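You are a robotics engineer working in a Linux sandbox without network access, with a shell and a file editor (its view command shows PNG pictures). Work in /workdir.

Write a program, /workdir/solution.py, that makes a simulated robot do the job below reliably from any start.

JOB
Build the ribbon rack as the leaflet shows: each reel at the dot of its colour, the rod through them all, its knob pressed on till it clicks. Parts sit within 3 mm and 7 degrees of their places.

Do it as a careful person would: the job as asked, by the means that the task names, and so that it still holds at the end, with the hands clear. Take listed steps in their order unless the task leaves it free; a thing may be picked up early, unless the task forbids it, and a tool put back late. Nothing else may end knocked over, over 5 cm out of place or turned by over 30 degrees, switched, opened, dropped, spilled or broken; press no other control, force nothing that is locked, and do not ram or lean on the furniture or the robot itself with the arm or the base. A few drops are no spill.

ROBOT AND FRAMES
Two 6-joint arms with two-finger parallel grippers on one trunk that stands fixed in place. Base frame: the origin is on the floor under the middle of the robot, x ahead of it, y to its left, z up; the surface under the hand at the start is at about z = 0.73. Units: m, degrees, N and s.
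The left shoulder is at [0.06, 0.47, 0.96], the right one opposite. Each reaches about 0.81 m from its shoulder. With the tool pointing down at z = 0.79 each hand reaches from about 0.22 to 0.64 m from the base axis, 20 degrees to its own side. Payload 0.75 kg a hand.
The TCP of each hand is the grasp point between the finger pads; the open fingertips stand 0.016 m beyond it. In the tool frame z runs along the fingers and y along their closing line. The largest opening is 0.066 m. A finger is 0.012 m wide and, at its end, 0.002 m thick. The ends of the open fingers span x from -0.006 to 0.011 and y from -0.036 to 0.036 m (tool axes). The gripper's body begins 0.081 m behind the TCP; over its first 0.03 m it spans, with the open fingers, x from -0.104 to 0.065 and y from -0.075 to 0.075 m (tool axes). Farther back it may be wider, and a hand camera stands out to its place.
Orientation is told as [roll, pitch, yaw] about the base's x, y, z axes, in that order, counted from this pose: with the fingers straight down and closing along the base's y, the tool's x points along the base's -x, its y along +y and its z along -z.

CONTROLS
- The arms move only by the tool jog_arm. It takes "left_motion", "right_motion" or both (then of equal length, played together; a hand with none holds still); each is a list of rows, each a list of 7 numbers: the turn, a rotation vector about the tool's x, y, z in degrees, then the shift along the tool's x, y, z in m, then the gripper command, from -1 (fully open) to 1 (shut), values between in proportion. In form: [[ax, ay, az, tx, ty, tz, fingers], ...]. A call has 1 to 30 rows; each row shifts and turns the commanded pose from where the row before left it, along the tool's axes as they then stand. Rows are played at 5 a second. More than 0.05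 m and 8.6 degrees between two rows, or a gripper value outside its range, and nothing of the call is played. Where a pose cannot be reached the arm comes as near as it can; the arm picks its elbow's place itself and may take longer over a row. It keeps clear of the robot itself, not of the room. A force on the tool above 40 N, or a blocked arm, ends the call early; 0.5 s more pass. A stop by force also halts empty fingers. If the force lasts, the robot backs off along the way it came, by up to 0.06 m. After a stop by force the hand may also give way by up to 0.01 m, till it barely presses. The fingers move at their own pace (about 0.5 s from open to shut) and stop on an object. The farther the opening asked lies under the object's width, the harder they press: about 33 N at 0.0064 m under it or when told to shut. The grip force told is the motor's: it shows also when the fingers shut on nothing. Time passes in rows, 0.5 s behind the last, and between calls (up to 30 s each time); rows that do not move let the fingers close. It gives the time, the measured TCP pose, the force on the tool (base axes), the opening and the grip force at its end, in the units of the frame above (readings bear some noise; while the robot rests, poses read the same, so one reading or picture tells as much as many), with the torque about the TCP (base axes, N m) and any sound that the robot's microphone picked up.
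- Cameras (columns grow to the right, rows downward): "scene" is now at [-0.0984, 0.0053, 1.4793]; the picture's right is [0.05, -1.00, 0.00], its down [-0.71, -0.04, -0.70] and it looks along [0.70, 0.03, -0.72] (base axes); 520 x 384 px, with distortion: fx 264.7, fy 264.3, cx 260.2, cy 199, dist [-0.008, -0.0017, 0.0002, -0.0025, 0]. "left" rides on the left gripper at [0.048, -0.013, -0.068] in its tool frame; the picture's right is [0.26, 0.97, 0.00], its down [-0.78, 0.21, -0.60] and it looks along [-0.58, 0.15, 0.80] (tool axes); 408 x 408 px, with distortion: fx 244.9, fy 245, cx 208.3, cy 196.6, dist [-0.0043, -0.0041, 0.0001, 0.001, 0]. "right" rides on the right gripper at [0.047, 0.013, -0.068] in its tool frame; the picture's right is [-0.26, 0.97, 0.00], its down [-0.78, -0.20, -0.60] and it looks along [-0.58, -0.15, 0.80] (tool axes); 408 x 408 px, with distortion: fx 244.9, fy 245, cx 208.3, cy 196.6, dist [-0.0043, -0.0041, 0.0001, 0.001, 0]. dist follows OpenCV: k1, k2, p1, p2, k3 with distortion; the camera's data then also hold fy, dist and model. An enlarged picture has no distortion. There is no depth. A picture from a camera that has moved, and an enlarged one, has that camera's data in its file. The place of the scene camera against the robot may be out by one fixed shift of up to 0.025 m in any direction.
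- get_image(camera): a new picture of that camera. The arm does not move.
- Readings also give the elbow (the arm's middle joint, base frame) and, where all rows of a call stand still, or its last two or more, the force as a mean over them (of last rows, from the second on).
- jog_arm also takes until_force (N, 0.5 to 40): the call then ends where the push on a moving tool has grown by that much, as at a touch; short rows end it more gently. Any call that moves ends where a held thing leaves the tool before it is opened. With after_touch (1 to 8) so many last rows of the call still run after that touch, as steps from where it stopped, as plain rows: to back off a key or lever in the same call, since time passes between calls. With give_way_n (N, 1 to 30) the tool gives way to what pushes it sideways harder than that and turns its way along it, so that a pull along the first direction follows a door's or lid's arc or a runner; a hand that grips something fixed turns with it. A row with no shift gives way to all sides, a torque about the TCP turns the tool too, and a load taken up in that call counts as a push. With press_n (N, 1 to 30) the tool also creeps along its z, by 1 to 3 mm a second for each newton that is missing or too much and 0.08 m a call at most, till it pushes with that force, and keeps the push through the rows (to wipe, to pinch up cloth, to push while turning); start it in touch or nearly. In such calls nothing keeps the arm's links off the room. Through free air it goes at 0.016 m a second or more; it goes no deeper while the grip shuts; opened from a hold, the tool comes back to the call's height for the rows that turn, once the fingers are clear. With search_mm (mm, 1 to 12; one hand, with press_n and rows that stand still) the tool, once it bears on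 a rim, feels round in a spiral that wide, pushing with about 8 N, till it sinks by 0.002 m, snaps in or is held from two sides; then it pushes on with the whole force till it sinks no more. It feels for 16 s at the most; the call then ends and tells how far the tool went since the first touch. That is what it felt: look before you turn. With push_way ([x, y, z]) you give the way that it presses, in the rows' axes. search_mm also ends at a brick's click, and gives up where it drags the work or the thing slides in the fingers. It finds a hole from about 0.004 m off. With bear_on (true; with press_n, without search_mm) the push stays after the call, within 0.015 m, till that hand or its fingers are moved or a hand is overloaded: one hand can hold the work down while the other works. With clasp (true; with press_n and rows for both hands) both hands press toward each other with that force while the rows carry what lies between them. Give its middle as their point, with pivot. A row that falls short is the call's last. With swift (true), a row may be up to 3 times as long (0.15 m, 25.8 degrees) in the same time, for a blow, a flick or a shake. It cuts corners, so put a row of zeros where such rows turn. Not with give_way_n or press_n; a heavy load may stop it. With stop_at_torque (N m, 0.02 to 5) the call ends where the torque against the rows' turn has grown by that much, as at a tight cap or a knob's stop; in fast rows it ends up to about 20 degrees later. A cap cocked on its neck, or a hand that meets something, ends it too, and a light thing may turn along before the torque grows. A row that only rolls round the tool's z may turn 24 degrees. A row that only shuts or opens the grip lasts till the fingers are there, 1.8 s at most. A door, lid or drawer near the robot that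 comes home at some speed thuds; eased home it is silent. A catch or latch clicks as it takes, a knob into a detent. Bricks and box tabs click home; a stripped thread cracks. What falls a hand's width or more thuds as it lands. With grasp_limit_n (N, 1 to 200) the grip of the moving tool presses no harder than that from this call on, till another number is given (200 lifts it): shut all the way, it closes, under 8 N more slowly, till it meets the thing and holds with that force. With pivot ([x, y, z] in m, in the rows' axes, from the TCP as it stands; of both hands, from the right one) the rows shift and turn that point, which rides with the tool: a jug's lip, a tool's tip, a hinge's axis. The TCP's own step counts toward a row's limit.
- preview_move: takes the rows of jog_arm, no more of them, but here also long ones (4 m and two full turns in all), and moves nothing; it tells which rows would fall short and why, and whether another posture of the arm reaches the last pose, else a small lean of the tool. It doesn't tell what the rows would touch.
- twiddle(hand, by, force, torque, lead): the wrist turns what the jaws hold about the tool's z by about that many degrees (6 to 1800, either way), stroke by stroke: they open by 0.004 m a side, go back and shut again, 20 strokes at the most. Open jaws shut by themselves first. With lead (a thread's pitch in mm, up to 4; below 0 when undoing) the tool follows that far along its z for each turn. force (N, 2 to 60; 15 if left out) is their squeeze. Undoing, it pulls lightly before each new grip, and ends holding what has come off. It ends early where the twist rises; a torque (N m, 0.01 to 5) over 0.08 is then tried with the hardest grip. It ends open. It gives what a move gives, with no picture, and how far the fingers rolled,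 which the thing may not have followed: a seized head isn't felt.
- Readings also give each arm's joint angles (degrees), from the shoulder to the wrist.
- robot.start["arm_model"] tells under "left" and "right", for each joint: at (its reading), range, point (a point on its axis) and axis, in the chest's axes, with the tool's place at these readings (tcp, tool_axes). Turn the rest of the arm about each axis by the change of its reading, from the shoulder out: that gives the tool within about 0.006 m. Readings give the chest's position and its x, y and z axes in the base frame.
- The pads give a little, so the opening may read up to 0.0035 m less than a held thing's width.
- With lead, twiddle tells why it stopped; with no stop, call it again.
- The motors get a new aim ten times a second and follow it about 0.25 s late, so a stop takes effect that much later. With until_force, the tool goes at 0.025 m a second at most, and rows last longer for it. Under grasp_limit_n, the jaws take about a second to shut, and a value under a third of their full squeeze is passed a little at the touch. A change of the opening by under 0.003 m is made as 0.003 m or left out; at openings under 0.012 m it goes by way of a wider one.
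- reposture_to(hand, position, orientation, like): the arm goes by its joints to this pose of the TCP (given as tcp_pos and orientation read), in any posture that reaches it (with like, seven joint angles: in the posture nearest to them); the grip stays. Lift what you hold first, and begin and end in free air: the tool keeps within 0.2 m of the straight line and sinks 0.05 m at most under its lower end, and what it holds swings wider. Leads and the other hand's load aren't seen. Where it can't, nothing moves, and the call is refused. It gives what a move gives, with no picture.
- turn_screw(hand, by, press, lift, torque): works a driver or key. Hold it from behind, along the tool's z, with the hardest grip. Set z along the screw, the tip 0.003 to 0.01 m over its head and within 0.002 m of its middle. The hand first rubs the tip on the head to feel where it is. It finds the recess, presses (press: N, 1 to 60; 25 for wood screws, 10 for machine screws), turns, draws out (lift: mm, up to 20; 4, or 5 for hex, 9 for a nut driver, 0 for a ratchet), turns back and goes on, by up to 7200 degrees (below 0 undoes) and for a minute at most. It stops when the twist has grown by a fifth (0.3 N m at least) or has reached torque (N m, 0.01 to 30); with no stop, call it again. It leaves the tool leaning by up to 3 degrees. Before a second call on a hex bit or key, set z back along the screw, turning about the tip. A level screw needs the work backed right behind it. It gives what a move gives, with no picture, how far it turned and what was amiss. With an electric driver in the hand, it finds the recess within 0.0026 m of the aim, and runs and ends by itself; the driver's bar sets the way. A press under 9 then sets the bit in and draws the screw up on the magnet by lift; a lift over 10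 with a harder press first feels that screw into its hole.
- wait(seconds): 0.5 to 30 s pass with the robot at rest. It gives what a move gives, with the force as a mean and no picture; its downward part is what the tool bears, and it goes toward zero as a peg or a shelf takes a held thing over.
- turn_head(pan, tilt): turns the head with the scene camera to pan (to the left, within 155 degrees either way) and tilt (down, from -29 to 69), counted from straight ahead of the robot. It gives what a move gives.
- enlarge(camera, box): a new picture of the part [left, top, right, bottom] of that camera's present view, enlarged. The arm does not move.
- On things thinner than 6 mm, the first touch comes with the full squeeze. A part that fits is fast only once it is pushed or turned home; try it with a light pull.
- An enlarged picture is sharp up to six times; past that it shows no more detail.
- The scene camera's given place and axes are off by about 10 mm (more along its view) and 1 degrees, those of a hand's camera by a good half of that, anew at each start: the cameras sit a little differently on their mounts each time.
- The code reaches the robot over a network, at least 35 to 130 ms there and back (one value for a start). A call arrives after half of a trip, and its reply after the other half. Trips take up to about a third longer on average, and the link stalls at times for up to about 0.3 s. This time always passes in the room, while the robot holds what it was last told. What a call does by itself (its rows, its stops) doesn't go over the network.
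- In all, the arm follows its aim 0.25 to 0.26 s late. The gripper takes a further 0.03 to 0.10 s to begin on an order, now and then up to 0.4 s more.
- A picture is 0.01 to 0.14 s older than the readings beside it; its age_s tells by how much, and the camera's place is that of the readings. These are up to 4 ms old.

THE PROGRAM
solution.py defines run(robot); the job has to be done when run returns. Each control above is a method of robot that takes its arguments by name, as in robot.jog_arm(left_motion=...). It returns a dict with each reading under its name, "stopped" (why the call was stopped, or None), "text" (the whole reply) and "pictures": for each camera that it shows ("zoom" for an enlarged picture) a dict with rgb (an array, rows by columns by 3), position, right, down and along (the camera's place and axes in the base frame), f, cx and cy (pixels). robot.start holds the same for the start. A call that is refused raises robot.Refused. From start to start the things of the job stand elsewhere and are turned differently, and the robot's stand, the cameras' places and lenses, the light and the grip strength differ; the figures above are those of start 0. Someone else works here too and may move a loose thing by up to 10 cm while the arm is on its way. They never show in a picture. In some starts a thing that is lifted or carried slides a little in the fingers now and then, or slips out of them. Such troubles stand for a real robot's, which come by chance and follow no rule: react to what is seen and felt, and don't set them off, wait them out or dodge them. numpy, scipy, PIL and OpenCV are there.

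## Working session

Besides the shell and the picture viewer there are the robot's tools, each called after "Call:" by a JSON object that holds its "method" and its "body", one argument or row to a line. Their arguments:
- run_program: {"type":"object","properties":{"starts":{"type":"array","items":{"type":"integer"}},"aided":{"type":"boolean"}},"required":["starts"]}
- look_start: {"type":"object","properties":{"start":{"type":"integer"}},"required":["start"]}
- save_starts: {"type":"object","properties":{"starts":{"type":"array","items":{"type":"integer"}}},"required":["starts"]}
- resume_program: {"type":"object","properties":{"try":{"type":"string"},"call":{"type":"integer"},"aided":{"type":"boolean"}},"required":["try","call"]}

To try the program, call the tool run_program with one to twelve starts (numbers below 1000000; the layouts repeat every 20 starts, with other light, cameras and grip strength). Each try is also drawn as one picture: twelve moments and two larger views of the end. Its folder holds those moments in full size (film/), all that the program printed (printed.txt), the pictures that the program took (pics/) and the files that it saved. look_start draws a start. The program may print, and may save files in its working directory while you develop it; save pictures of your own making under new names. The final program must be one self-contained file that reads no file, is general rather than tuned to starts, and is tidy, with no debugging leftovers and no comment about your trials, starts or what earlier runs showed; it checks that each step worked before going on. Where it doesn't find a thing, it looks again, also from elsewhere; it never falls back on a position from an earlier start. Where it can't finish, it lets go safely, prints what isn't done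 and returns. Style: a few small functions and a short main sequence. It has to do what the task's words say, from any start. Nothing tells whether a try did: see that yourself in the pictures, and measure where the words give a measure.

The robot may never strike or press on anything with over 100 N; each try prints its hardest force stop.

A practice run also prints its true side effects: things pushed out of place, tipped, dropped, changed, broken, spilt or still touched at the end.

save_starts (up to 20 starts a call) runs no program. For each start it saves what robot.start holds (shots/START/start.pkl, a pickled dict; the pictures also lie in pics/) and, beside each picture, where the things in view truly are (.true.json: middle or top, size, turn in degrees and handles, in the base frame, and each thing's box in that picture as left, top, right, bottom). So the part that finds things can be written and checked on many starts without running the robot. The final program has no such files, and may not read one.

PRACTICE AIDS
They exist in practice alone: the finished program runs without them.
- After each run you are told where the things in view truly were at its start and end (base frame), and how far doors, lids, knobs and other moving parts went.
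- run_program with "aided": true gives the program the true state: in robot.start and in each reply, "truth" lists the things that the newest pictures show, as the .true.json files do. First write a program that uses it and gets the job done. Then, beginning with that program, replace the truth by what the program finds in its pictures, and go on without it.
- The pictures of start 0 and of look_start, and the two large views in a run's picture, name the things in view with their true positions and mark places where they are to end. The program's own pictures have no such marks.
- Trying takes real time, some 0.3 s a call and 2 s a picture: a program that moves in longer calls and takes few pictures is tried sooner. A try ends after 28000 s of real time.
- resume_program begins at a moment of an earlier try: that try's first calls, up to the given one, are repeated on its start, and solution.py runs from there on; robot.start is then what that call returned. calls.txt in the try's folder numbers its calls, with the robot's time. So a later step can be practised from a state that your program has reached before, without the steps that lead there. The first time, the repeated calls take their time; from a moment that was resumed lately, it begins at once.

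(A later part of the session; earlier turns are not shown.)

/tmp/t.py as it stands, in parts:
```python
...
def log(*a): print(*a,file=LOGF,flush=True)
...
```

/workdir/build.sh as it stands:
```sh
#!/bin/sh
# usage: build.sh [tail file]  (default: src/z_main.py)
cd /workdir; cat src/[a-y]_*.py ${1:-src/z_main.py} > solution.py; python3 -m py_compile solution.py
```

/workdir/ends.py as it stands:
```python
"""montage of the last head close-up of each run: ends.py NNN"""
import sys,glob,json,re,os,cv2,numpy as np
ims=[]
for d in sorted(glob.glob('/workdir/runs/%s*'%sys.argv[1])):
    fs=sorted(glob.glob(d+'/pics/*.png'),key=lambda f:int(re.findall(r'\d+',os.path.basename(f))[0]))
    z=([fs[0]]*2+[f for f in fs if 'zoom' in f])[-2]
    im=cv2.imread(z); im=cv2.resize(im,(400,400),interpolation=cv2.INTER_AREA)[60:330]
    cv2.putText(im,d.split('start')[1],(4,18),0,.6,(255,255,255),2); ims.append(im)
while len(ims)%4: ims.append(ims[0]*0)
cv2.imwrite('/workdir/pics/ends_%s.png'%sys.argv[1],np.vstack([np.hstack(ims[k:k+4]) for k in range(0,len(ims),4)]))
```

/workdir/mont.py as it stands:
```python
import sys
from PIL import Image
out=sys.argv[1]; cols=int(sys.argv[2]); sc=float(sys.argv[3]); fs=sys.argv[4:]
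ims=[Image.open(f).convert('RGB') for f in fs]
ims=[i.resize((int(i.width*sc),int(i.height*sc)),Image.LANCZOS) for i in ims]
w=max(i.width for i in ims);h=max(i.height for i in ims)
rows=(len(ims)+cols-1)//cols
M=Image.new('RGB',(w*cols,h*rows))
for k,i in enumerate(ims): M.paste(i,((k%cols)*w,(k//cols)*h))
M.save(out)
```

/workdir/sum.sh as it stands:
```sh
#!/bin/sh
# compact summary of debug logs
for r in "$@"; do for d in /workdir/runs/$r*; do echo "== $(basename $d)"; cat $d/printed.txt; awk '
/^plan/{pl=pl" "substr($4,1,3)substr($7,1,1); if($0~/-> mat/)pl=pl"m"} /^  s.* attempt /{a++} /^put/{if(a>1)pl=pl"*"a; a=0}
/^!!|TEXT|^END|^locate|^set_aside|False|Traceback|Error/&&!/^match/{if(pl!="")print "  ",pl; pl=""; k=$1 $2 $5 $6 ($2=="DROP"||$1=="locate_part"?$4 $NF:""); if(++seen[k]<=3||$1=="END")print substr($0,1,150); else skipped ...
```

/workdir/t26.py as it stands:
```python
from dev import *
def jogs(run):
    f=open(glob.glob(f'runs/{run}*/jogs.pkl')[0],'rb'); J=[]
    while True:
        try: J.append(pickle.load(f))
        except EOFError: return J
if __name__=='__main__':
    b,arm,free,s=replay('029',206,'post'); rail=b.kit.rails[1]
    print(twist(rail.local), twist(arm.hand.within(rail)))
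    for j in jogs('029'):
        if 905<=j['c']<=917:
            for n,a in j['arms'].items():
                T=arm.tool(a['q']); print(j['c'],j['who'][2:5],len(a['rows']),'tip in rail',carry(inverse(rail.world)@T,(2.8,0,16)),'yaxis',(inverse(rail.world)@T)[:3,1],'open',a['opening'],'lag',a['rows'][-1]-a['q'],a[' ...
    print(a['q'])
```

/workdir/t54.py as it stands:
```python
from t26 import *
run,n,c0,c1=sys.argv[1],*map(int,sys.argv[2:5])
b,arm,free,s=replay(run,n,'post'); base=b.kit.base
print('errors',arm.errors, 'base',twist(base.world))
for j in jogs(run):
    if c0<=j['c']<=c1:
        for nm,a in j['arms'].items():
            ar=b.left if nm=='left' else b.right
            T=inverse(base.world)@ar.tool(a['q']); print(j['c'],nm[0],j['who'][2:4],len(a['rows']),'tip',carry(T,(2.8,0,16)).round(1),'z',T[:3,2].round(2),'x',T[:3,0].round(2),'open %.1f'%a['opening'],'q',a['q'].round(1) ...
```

```bash
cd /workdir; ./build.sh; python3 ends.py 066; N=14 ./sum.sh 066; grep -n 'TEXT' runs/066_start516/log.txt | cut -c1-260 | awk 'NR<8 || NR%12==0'
```

```text
== 066_start200
!! grasp c42 72s Missing base
!! draw_base c42 72s Missing base
    endr endl endr divr divl divr divl divr divr divr reel reel reel reel reel reel rodr knol
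   TEXT 869 heard: snap | stopped in row 5 (left hand): the arm was blocked (hand on something outside); the commanded pose is now the measured one
    rail*2 rail
END c1008 1845s
== 066_start503
    endr endr divr divr divr divr*2 divr reel reer reelm reer reel reer reel reer reer reel rodrm rodl knolm knor
   TEXT 1016 heard: snap | stopped in row 5 (left hand): the arm was blocked (hand on something outside); the commanded pose is now the measured one
    rair rair
END c1128 1925s
== 066_start512
    endr endl endr divr divl divr divl divr divr*2 divr reel reel
   TEXT 468 stopped in row 12 (left hand): the held thing left the tool; the commanded pose is now the measured one
!! put c468 839s Missing reel
locate_part c481 865s reel mat [-50.5 158.6  12.1 -56.6  85.9 -85.9] world middle [374.8 187.3 751.1]
    reel reel reel reel reel reel rodr knol
   TEXT 867 heard: snap
   *2 rail rail
END c992 1789s
== 066_start513
    endr endl endr divr divr divr divr divr reel reer reel
   TEXT 451 stopped in row 11 (left hand): the held thing left the tool; the commanded pose is now the measured one
!! put c451 749s Missing reel
locate_part c462 776s reel mat [ 18.1 163.1  12.1 -72.6  63.8 -63.9] world middle [495.6 103.5 751.1]
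    reelm reer reel reel reel reel rodr knol
   TEXT 857 heard: snap
    rair rair
END c978 1711s
== 066_start514
    endr endl endr divr divr divr divr divr reel reer reel reel reel reel reel rodr knol
   TEXT 773 heard: snap
    rair rair
END c886 1583s
== 066_start515
    endr endl endr divr divr divr divr divr reel reer reel reer reel reel reel reel rodr knol
   TEXT 832 heard: snap
    rair rair
END c946 1676s
== 066_start516
    endr endl endr divr divr divr divr divr reel reer reel reel
   TEXT 472 stopped in row 4 (left hand): the held thing left the tool; the commanded pose is now the measured one
!! put c472 772s Missing reel
locate_part c485 798s reel mat [ 85.6 399.4  18.0 -62.2  79.1 -99.2] world middle [487.4 366.3 757.0]
    reel
   TEXT 491 stopped in row 5 (left hand): the force on the tool passed its limit at 50 N (the readings are from after the stop); the commanded pose is
   TEXT 493 stopped in row 5 (left hand): the force on the tool passed its limit at 46 N (the readings are from after the stop); the commanded pose is
   TEXT 494 stopped in row 5 (left hand): the force on the tool passed its limit at 48 N (the readings are from after the stop); the commanded pose is
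   TEXT 495 stopped in row 4 (left hand): the force on the tool passed its limit at 48 N (the readings are from after the stop); the commanded pose is
   TEXT 496 stopped in row 5 (left hand): the force on the tool passed its limit at 51 N (the readings are from after the stop); the commanded pose is
   TEXT 497 stopped in row 4 (left hand): the force on the tool passed its limit at 46 N (the readings are from after the stop); the commanded pose is
   TEXT 498 stopped in row 5 (left hand): the force on the tool passed its limit at 52 N (the readings are from after the stop); the commanded pose is
   TEXT 499 stopped in row 4 (left hand): the force on the tool passed its limit at 48 N (the readings are from after the stop); the commanded pose is
   TEXT 500 stopped in row 5 (left hand): the force on the tool passed its limit at 49 N (the readings are from after the stop); the commanded pose is
== 066_start517
    endr endl endr divr divl divr divl divr
   TEXT 289 stopped in row 10 (right hand): the held thing left the tool; the commanded pose is now the measured one
!! put c289 542s Missing divider
locate_part c300 570s divider mat [ 112.6 -238.3   13.0    0.6 -126.2 -125.8] world middle [ 560.7 -164.7  751.9]
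    divrm
!! grasp c313 606s Missing divider
locate_part c327 635s divider mat [ 112.6 -238.3   13.0  -90.1   -0.5    2.2] world middle [ 560.6 -164.7  752.0]
    divrm divl divr divr reel reel reel reel reel reel rodr knol
   TEXT 880 heard: snap
    rail rail
   TEXT 956 stopped in row 6 (left hand): the held thing left the tool; the commanded pose is now the measured one
!! put c956 1750s Missing rail
locate_part c969 1774s rail mat [-122.9   -7.5    4.7    0.7    0.5 -179.7] world middle [325.2  38.2 743.7]
    rail
== 066_start518
    endr endl endr divr divl divr divr divr divr reel reel reel reel reel reel rodr knol*2
   TEXT 801 heard: snap
    rair
   TEXT 830 stopped in row 5 (right hand): the held thing left the tool; the commanded pose is now the measured one
!! put c830 1504s Missing rail
locate_part c843 1543s rail mat [-97.1 -15.1  10.4 179.9   0.5   0.3] world middle [338.2 -19.4 749.4]
    rair rail
END c953 1726s
== 066_start519
    endr endl endr divr divl divr divl divr divl divr divl divr reel reel reel reel reel reel rodlm rodl knolm knor
   TEXT 967 heard: snap
    rail rail
END c1089 1910s
== 066_start56
    endr endl endr divr divr divr divr divr reel reer reel reel reel reel reel rodr knol
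   TEXT 792 heard: snap | stopped in row 5 (right hand): the arm was blocked (hand on something outside); the commanded pose is now the measured one
    rair rair
END c910 1588s
== 066_start75
    endr endl endr divr divr divr divr divr reel reer reel reer reel reel reel reel rodr knol
   TEXT 863 heard: snap | stopped in row 5 (right hand): the arm was blocked (hand on something outside); the commanded pose is now the measured one
    rair rair
END c973 1718s
149:   TEXT 472 stopped in row 4 (left hand): the held thing left the tool; the commanded pose is now the measured one
159:   TEXT 491 stopped in row 5 (left hand): the force on the tool passed its limit at 50 N (the readings are from after the stop); the commanded pose is now the measured one
161:   TEXT 493 stopped in row 5 (left hand): the force on the tool passed its limit at 46 N (the readings are from after the stop); the commanded pose is now the measured one
162:   TEXT 494 stopped in row 5 (left hand): the force on the tool passed its limit at 48 N (the readings are from after the stop); the commanded pose is now the measured one
163:   TEXT 495 stopped in row 4 (left hand): the force on the tool passed its limit at 48 N (the readings are from after the stop); the commanded pose is now the measured one
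164:   TEXT 496 stopped in row 5 (left hand): the force on the tool passed its limit at 51 N (the readings are from after the stop); the commanded pose is now the measured one
165:   TEXT 497 stopped in row 4 (left hand): the force on the tool passed its limit at 46 N (the readings are from after the stop); the commanded pose is now the measured one
170:   TEXT 502 stopped in row 5 (left hand): the force on the tool passed its limit at 50 N (the readings are from after the stop); the commanded pose is now the measured one
183:   TEXT 515 stopped in row 5 (left hand): the force on the tool passed its limit at 48 N (the readings are from after the stop); the commanded pose is now the measured one
196:   TEXT 528 stopped in row 5 (left hand): the force on the tool passed its limit at 45 N (the readings are from after the stop); the commanded pose is now the measured one
218:   TEXT 559 stopped in row 6 (left hand): the force on the tool passed its limit at 47 N (the readings are from after the stop); the commanded pose is now the measured one
231:   TEXT 572 stopped in row 7 (left hand): the force on the tool passed its limit at 44 N (the readings are from after the stop); the commanded pose is now the measured one
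243:   TEXT 584 stopped in row 8 (left hand): the force on the tool passed its limit at 43 N (the readings are from after the stop); the commanded pose is now the measured one
256:   TEXT 597 stopped in row 8 (left hand): the force on the tool passed its limit at 45 N (the readings are from after the stop); the commanded pose is now the measured one
```

View /workdir/pics/ends_066.png

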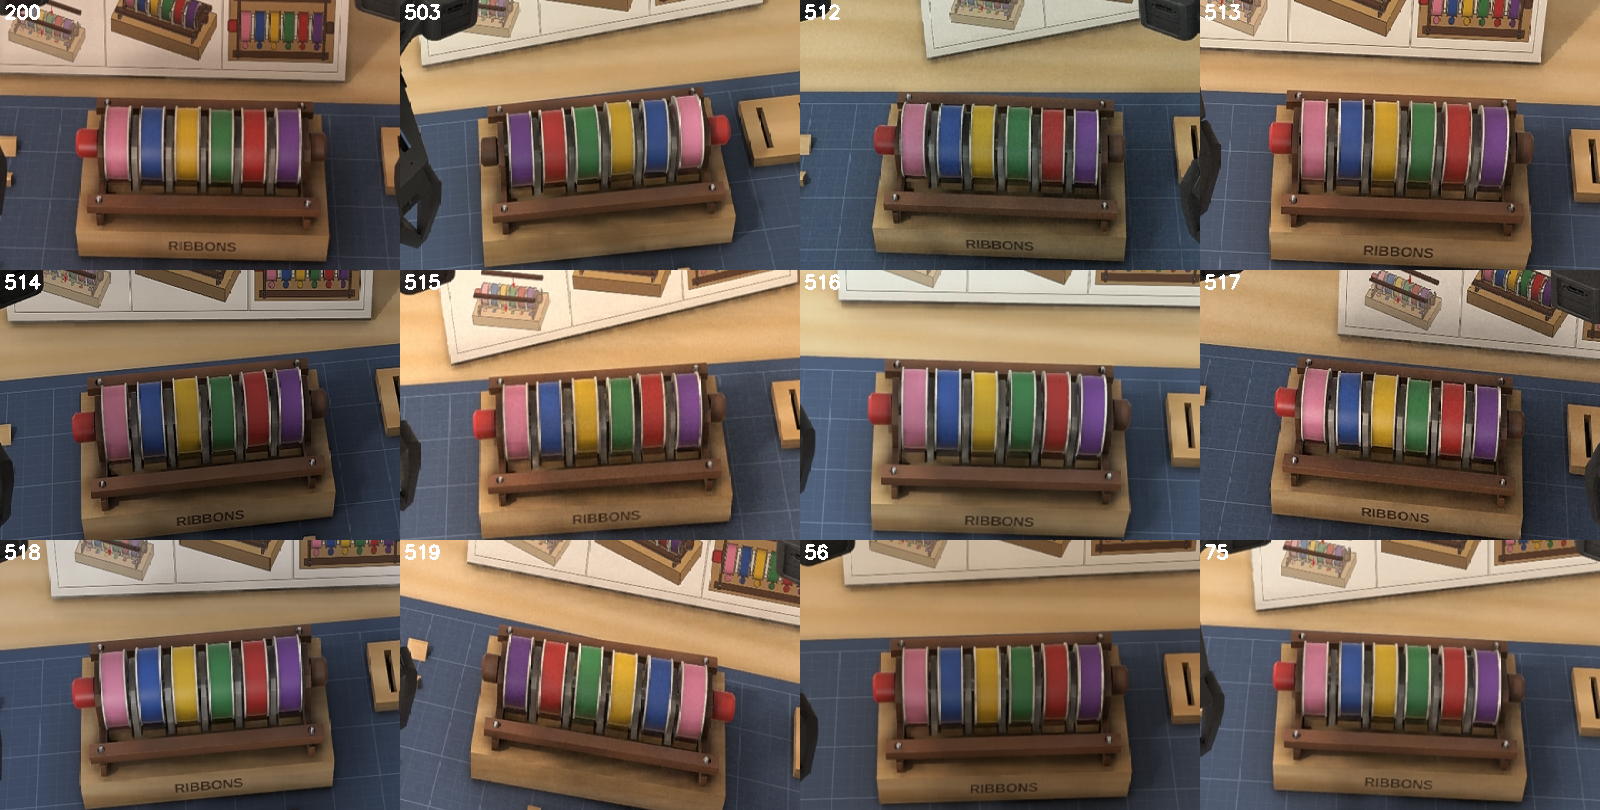

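```bash
cd /workdir && sed -n 147,275p runs/066_start516/log.txt | sed 's/the force on the tool passed its limit at/F/; s/(the readings.*//; s/stopped in //' | awk '/TEXT/{printf "%s ", $2":"$(NF-1); next}{print "\n"$0}' | grep -v '^$' | cut -c1-330; n=$(awk '/TEXT 491/{exit} /^  s[0-9]/{s=$1} END{print substr(s,2)+0}' runs/066_start516/log.txt); echo $n; python3 t54.py 066_start516 $n 486 500 | cut -c1-260; ls runs/066_start516/s1[0-4]*.jpg | xargs -n1 basename | tr '\n' ' '
```

```text
grasp c468 766s reel open 54.7 grip err [-1.5 -0.3  0.6  0.1 -0.4 -0.2]
  s104 c469 take l 0.89 | hand 0.4/0.0 | reel 0.4/0.4 (0.82 257) | base 0.2/0.1 (1.00 10)
472:measured 
!! put c472 772s Missing reel
  s105 c477 locate_part r 0.90 | hand 0.7/0.1
  s106 c481 locate_part l 0.87 | hand 0.8/0.2
  s107 c485 locate_part l 0.90 | hand 0.6/0.1
  s108 confirm 798s 0.89 (0.97 719) mat [ 85.6 399.4  18.0 -62.2  79.1 -99.2] [487.4 366.3 757.0]
locate_part c485 798s reel mat [ 85.6 399.4  18.0 -62.2  79.1 -99.2] world middle [487.4 366.3 757.0]
plan c485 799s reel cost 5.0 left tilt 32 across 54 at [-0.0 -1.9  8.3] -> base [  0.0 -17.0  60.0   0.0   0.0   0.0]
  s109 c489 approach r 0.85 | hand 0.6/0.3 | base 0.4/0.0 (0.93 162)
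  s110 c490 approach l 0.97 | hand 1.5/0.2 | reel 0.2/0.2 (1.00 198) | base 0.3/0.2 (0.97 66)
491:50 
  s111 c492 straddle l 0.97 | hand 0.2/0.1 | reel 0.1/0.1 (1.00 194) | base 0.2/0.0 (0.88 57)
493:46 494:48 495:48 496:51 497:46 498:52 499:48 500:49 501:48 502:50 503:47 504:44 505:49 506:49 
  s112 c507 straddle l 0.96 | hand 0.2/0.0 | reel 0.0/0.2 (0.99 191) | base 0.1/0.0 (0.96 45)
508:43 509:46 510:47 511:48 512:43 513:51 514:48 515:48 516:48 517:46 518:47 519:46 520:43 521:54 
  s113 c522 straddle l 0.97 | hand 0.2/0.1 | reel 0.1/0.1 (0.99 191) | base 0.2/0.1 (1.00 34)
523:46 524:44 525:44 526:46 527:45 528:45 529:44 530:45 531:48 532:47 533:46 534:44 535:48 536:49 
!! grasp c536 861s Missing reel
  s114 c542 locate_part r 0.87 | hand 0.8/0.2
  s115 c546 locate_part l 0.88 | hand 0.8/0.2
  s116 c550 locate_part l 0.91 | hand 1.0/0.1
  s117 confirm 889s 0.89 (0.98 730) mat [  85.5  399.4   18.0  -47.6   89.9 -112.9] [487.3 366.3 757.0]
locate_part c550 889s reel mat [  85.5  399.4   18.0  -47.6   89.9 -112.9] world middle [487.3 366.3 757.0]
plan c550 890s reel cost 5.3 left tilt 32 across 54 at [-0.0 -1.9  8.3] -> base [  0.0 -17.0  60.0   0.0   0.0   0.0]
  s118 c553 approach r 0.86 | hand 0.7/0.3 | base 0.7/0.1 (0.92 167)
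  s119 c554 approach l 0.93 | hand 1.3/0.2 | reel 0.2/0.2 (0.98 195) | base 0.2/0.0 (0.97 33)
555:46 
  s120 c556 straddle l 0.92 | hand 0.2/0.1 | reel 0.1/0.1 (0.99 181) | base 0.1/0.0 (0.97 35)
557:43 558:45 559:47 560:46 561:41 562:44 563:47 564:47 565:45 566:46 567:44 568:45 569:44 570:47 
  s121 c571 straddle l 0.93 | hand 0.4/0.1 | reel 0.1/0.0 (0.99 193) | base 0.1/0.0 (0.96 51)
572:44 573:45 574:44 575:45 576:44 577:46 578:46 579:44 580:44 581:44 582:45 583:43 584:43 585:43 
  s122 c586 straddle l 0.94 | hand 0.2/0.1 | reel 0.1/0.1 (1.00 182) | base 0.1/0.0 (1.00 50)
587:44 588:43 589:42 590:42 591:44 592:43 593:43 594:45 595:43 596:42 597:45 598:44 599:41 600:42 
!! grasp c600 964s Missing reel
  s123 c605 locate_part r 0.87 | hand 1.0/0.2
  s124 c609 locate_part l 0.89 | hand 0.8/0.2
  s125 c613 locate_part l 0.92 | hand 0.9/0.1
  s126 confirm 990s 0.89 (0.98 717) mat [ 85.5 399.4  18.0  49.0  93.3  74.3] [487.3 366.3 757.0]
locate_part c613 990s reel mat [ 85.5 399.4  18.0  49.0  93.3  74.3] world middle [487.3 366.3 757.0]
plan c613 991s reel cost 5.6 left tilt 32 across 54 at [0.0 6.6 5.3] -> base [  0.0 -17.0  60.0   0.0   0.0   0.0]
  s127 c616 approach r 0.84 | hand 0.6/0.3 | base 0.2/0.0 (0.94 165)
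  s128 c617 approach l 0.92 | hand 1.4/0.7 | reel 0.3/0.3 (0.86 138) | base 0.0/0.0 (0.00 0)
  s129 c619 straddle l 0.89 | hand 0.5/0.2 | reel 0.1/0.1 (0.73 73) | base 0.0/0.0 (0.00 0)
grasp c622 1009s reel open 54.4 grip err [ 1.0  0.0  0.9  0.1 -0.1  0.1]
  s130 c623 take l 0.87 | hand 0.2/0.2 | reel 0.1/0.1 (0.76 86) | base 0.0/0.0 (0.00 0)
  s131 c629 attempt l 0.88 | hand 1.0/0.3 | grasp 0.4/0.5 (0.84 402) | base 0.1/0.1 (0.94 505) miss [ 0.5  1.8 62.6  0.9 -0.9  0.2]
  s132 c632 lower_reel l 0.83 | hand 0.4/0.1 | grasp 0.1/0.5 (0.81 366) | base 0.0/0.0 (0.96 411) miss [ 0.3  2.0 48.0  0.5 -1.1 -0.1]
  s133 c642 lower_reel l 0.82 | hand 0.3/0.2 | grasp 0.1/0.5 (0.69 286) | base 0.0/0.1 (0.97 422) miss [ 0.8  0.5 11.3  0.7 -0.1  0.1]
  s134 c646 seated l 0.81 | hand 0.1/0.0 | grasp 0.1/0.4 (0.59 195) | base 0.0/0.0 (0.97 392) miss [ 0.6 -1.1 -0.1 -0.1 -0.4  0.2]
110
errors [  0.04  -0.08   0.16  -1.05   0.34  -2.72 -10.17  -0.47  -0.52   0.25] base [468.96 -33.48 739.    -0.    -0.     1.78]
486 r ['travel', 'travel_both'] 17 tip [ -11.5 -228.6  119.7] z [ 0.01  0.35 -0.94] x [-0.01 -0.94 -0.35] open 65.7 q [ 17.6  23.7  95.9  22.9  57.7 -82.8] lag [-0.2 -0.3 -0.2 -0.5  0.3  0.1] [2.9, 1.8, 0.1]
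487 l ['travel', 'travel_both'] 30 tip [ -4.4 396.4  92.8] z [ 0.36 -0.84 -0.41] x [ 0.18 -0.37  0.91] open 65.9 q [-12.5  30.  124.6  90.8  62.7  31.6] lag [-0.6  0.8 -0.4 -0.   0.2  0. ] [-1.6, -0.9, 1.4]
488 l ['travel', 'travel_both'] 9 tip [ 18.6 419.1  59. ] z [ 0.48 -0.8  -0.36] x [ 0.3  -0.23  0.93] open 65.9 q [-15.1  38.6 122.8 100.5  64.5  30.3] lag [-0.5  0.8 -0.5 -0.4 -0.  -0.4] [-1.2, -0.6, 1.1]
491 l ['glide', 'straddle'] 5 tip [ 21.8 420.8  53.7] z [ 0.49 -0.8  -0.35] x [ 0.32 -0.21  0.93] open 65.9 q [-15.2  39.9 122.3 101.8  64.7  30.4] lag [ 1.   6.2 -2.7  1.2  0.5 -4.8] [-0.6, -0.3, 5.5]
493 l ['glide', 'settle'] 7 tip [ 23.3 422.   54.1] z [ 0.5  -0.8  -0.35] x [ 0.32 -0.21  0.93] open 65.9 q [-15.3  40.  122.1 102.   64.8  30.6] lag [ 1.4  6.4 -2.7  1.6  0.5 -5.2] [-0.5, -2.0, 5.5]
494 l ['glide', 'settle'] 7 tip [ 24.2 423.2  55.4] z [ 0.5  -0.8  -0.34] x [ 0.32 -0.2   0.93] open 65.9 q [-15.5  40.  122.1 102.2  65.1  30.9] lag [ 1.6  6.5 -2.7  1.4  0.2 -5.6] [-1.2, -0.8, 8.3]
495 l ['glide', 'settle'] 7 tip [ 25.1 423.8  55.8] z [ 0.5  -0.8  -0.34] x [ 0.32 -0.19  0.93] open 65.9 q [-15.6  40.1 121.9 102.2  65.3  31.3] lag [ 1.7  6.3 -2.5  1.4 -0.  -6. ] [-1.3, -1.4, 6.0]
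496 l ['glide', 'settle'] 7 tip [ 25.8 424.4  56.4] z [ 0.5  -0.8  -0.33] x [ 0.33 -0.18  0.93] open 65.9 q [-15.7  40.1 121.8 102.2  65.5  31.7] lag [ 1.8  6.3 -2.4  1.4 -0.4 -6.3] [-1.0, -1.0, 6.5]
497 l ['glide', 'settle'] 7 tip [ 27.  425.2  56.2] z [ 0.51 -0.79 -0.34] x [ 0.33 -0.18  0.93] open 65.9 q [-15.7  40.2 121.7 102.4  65.4  32.1] lag [ 1.8  6.2 -2.2  1.2 -0.3 -6.7] [-1.1, -1.1, 6.0]
498 l ['glide', 'settle'] 7 tip [ 27.7 426.1  56.8] z [ 0.51 -0.79 -0.33] x [ 0.33 -0.17  0.93] open 65.9 q [-15.8  40.2 121.7 102.6  65.5  32.3] lag [ 1.9  6.3 -2.3  1.  -0.4 -6.9] [-1.8, -1.9, 5.9]
499 l ['glide', 'straddle'] 9 tip [ 29.7 427.4  56.9] z [ 0.52 -0.79 -0.33] x [ 0.34 -0.17  0.93] open 65.9 q [-15.9  40.2 121.6 103.1  65.4  32.6] lag [ 4.1  7.3 -3.5  2.5 -0.9 -7.2] [-2.1, -0.7, 5.6]
500 l ['glide', 'settle'] 9 tip [ 30.7 428.   57.3] z [ 0.52 -0.79 -0.33] x [ 0.35 -0.16  0.92] open 65.9 q [-15.9  40.2 121.5 103.2  65.4  33.1] lag [ 4.3  7.4 -3.5  2.6 -0.9 -7.7] [-1.2, -0.7, 5.2]
s100_put.jpg s101_approach.jpg s102_approach.jpg s103_straddle.jpg s104_take.jpg s105_locate_part.jpg s106_locate_part.jpg s107_locate_part.jpg s108_confirm.jpg s109_approach.jpg s110_approach.jpg s111_straddle.jpg s112_straddle.jpg s113_straddle.jpg s114_locate_part.jpg s115_locate_part.jpg s116_locate_part.jpg s117_confirm.jpg s118_approach.jpg s119_approach.jpg s120_straddle.jpg s121_straddle.jpg s122_straddle.jpg s123_locate_part.jpg s124_locate_part.jpg s125_locate_part.jpg s126_confirm.jpg s127_approach.jpg s128_approach.jpg s129_straddle.jpg s130_take.jpg s131_attempt.jpg s132_lower_reel.jpg s133_lower_reel.jpg s134_seated.jpg s135_put.jpg s136_approach.jpg s137_approach.jpg s138_straddle.jpg s139_take.jpg s140_attempt.jpg s141_lower_reel.jpg s142_lower_reel.jpg s143_seated.jpg s144_put.jpg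 s145_approach.jpg s146_approach.jpg s147_straddle.jpg s148_take.jpg s149_attempt.jpg 
```

```bash
cd /workdir && cat > t76.py <<'E'
from t26 import *
for d in sorted(glob.glob('runs/0[456]*_start*')):
    if not os.path.exists(d+'/log.txt'): continue
    L=open(d+'/log.txt').read(); hits={int(m[0]):m[1] for m in re.findall(r'TEXT (\d+) .*?(passed its limit at \d+|blocked|out of reach)',L)}
    if not hits: continue
    C=Counter((hits[j['c']][:7],'<'.join(j['who'][1:5])) for j in jogs(d.split('/')[1]) if j['c'] in hits and 'squeeze' not in j['who'][:2])
    if C: print(d[5:],dict(C))
E
python3 t76.py | cut -c1-420; python3 mont.py pics/m.png 1 1 runs/066_start516/s106_locate_part.jpg runs/066_start516/s114_locate_part.jpg; ls runs/066_start516/film
```

```text
041_start40 {('blocked', 'run<<module><_run_code<_run_module_as_main'): 1}
042_start40 {('blocked', 'run<<module><_run_code<_run_module_as_main'): 6}
043_start40 {('blocked', 'run<<module><_run_code<_run_module_as_main'): 5}
055_start304 {('out of ', 'follow<glide<grasp<g'): 18, ('out of ', 'follow<glide<settle<grasp'): 54}
055_start324 {('out of ', 'follow<glide<settle<grasp'): 3, ('out of ', 'follow<glide<grasp<g'): 1, ('out of ', 'follow<glide<lift<put'): 2}
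060_start257 {('passed ', 'set_fingers<grasp<g<take'): 1}
066_start516 {('passed ', 'follow<glide<straddle<grasp'): 20, ('passed ', 'follow<glide<settle<straddle'): 66}
00_0s.png
01_44s.png
02_84s.png
03_149s.png
04_213s.png
05_333s.png
06_475s.png
07_687s.png
08_804s.png
09_992s.png
10_1161s.png
11_1377s.png
```

View /workdir/runs/066_start516/film.png

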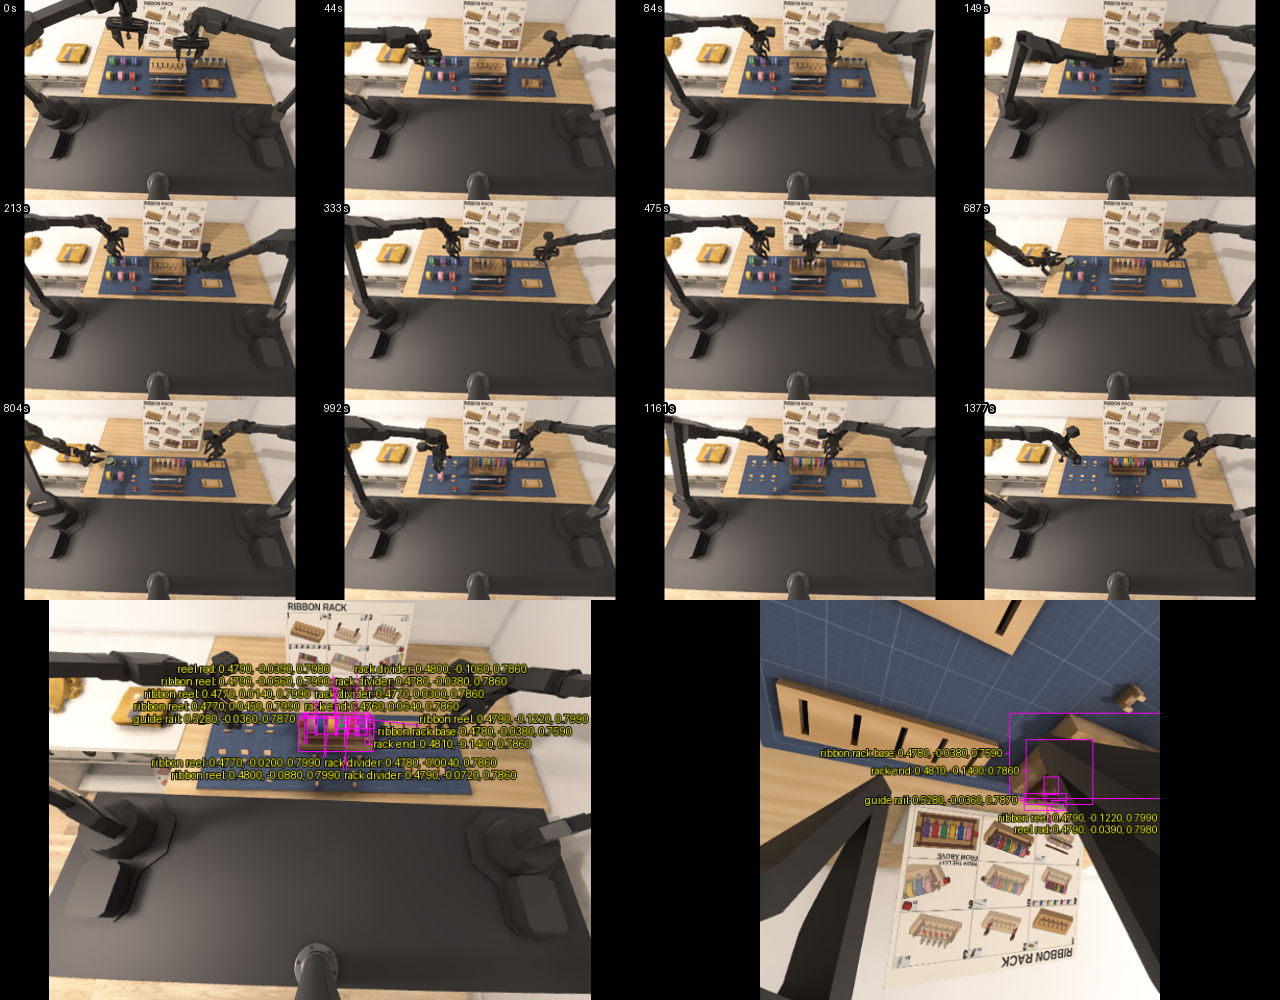

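```bash
cd /workdir; ls; wc -l src/*.py solution.py
```

```text
Cr.pkl
F.json
P.json
__pycache__
build.sh
calib.py
calib2.py
calib3.py
cams.pkl
clean_061.py
d.sh
dev.py
drop.sh
drops.pkl
e1.pkl
ed.py
ends.py
exp
film.py
kin0.py
mats.pkl
mont.py
pics
r.sh
runs
search_cases.pkl
shots
solution.py
src
src_v1
src_v10
src_v11
src_v2
src_v3
src_v4
src_v5
src_v6
src_v7
src_v8
src_v9
start0
stitch.py
sum.sh
t1.py
t10.py
t11.py
t12.py
t13.py
t14.py
t15.py
t16.py
t17.py
t18.py
t19.py
t2.py
t20.py
t21.py
t22.py
t23.py
t24.py
t25.py
t26.py
t27.py
t28.py
t29.py
t3.py
t30.py
t31.py
t32.py
t33.py
t34.py
t35.py
t36.py
t37.py
t38.py
t39.py
t4.py
t40.py
t41.py
t42.py
t43.py
t44.py
t45.py
t46.py
t47.py
t48.py
t49.py
t5.py
t50.py
t51.py
t52.py
t53.py
t54.py
t55.py
t56.py
t57.old
t57.out
t57.py
t58.py
t59.py
t6.py
t60.py
t61.py
t62.py
t63.py
t64.py
t65.py
t66.py
t67.py
t68.py
t69.out
t69.py
t7.py
t70.py
t71.py
t72.py
t73.py
t74.py
t75.py
t76.py
t8.py
t9.py
x.sh
xlib.py
   101 src/a_head.py
   140 src/b_shapes.py
   207 src/c_kit.py
   281 src/d_vision.py
   241 src/e_arm.py
   211 src/f_eyes.py
   115 src/g_plan.py
   448 src/h_moves.py
   166 src/z_main.py
  1910 solution.py
  3820 total
```

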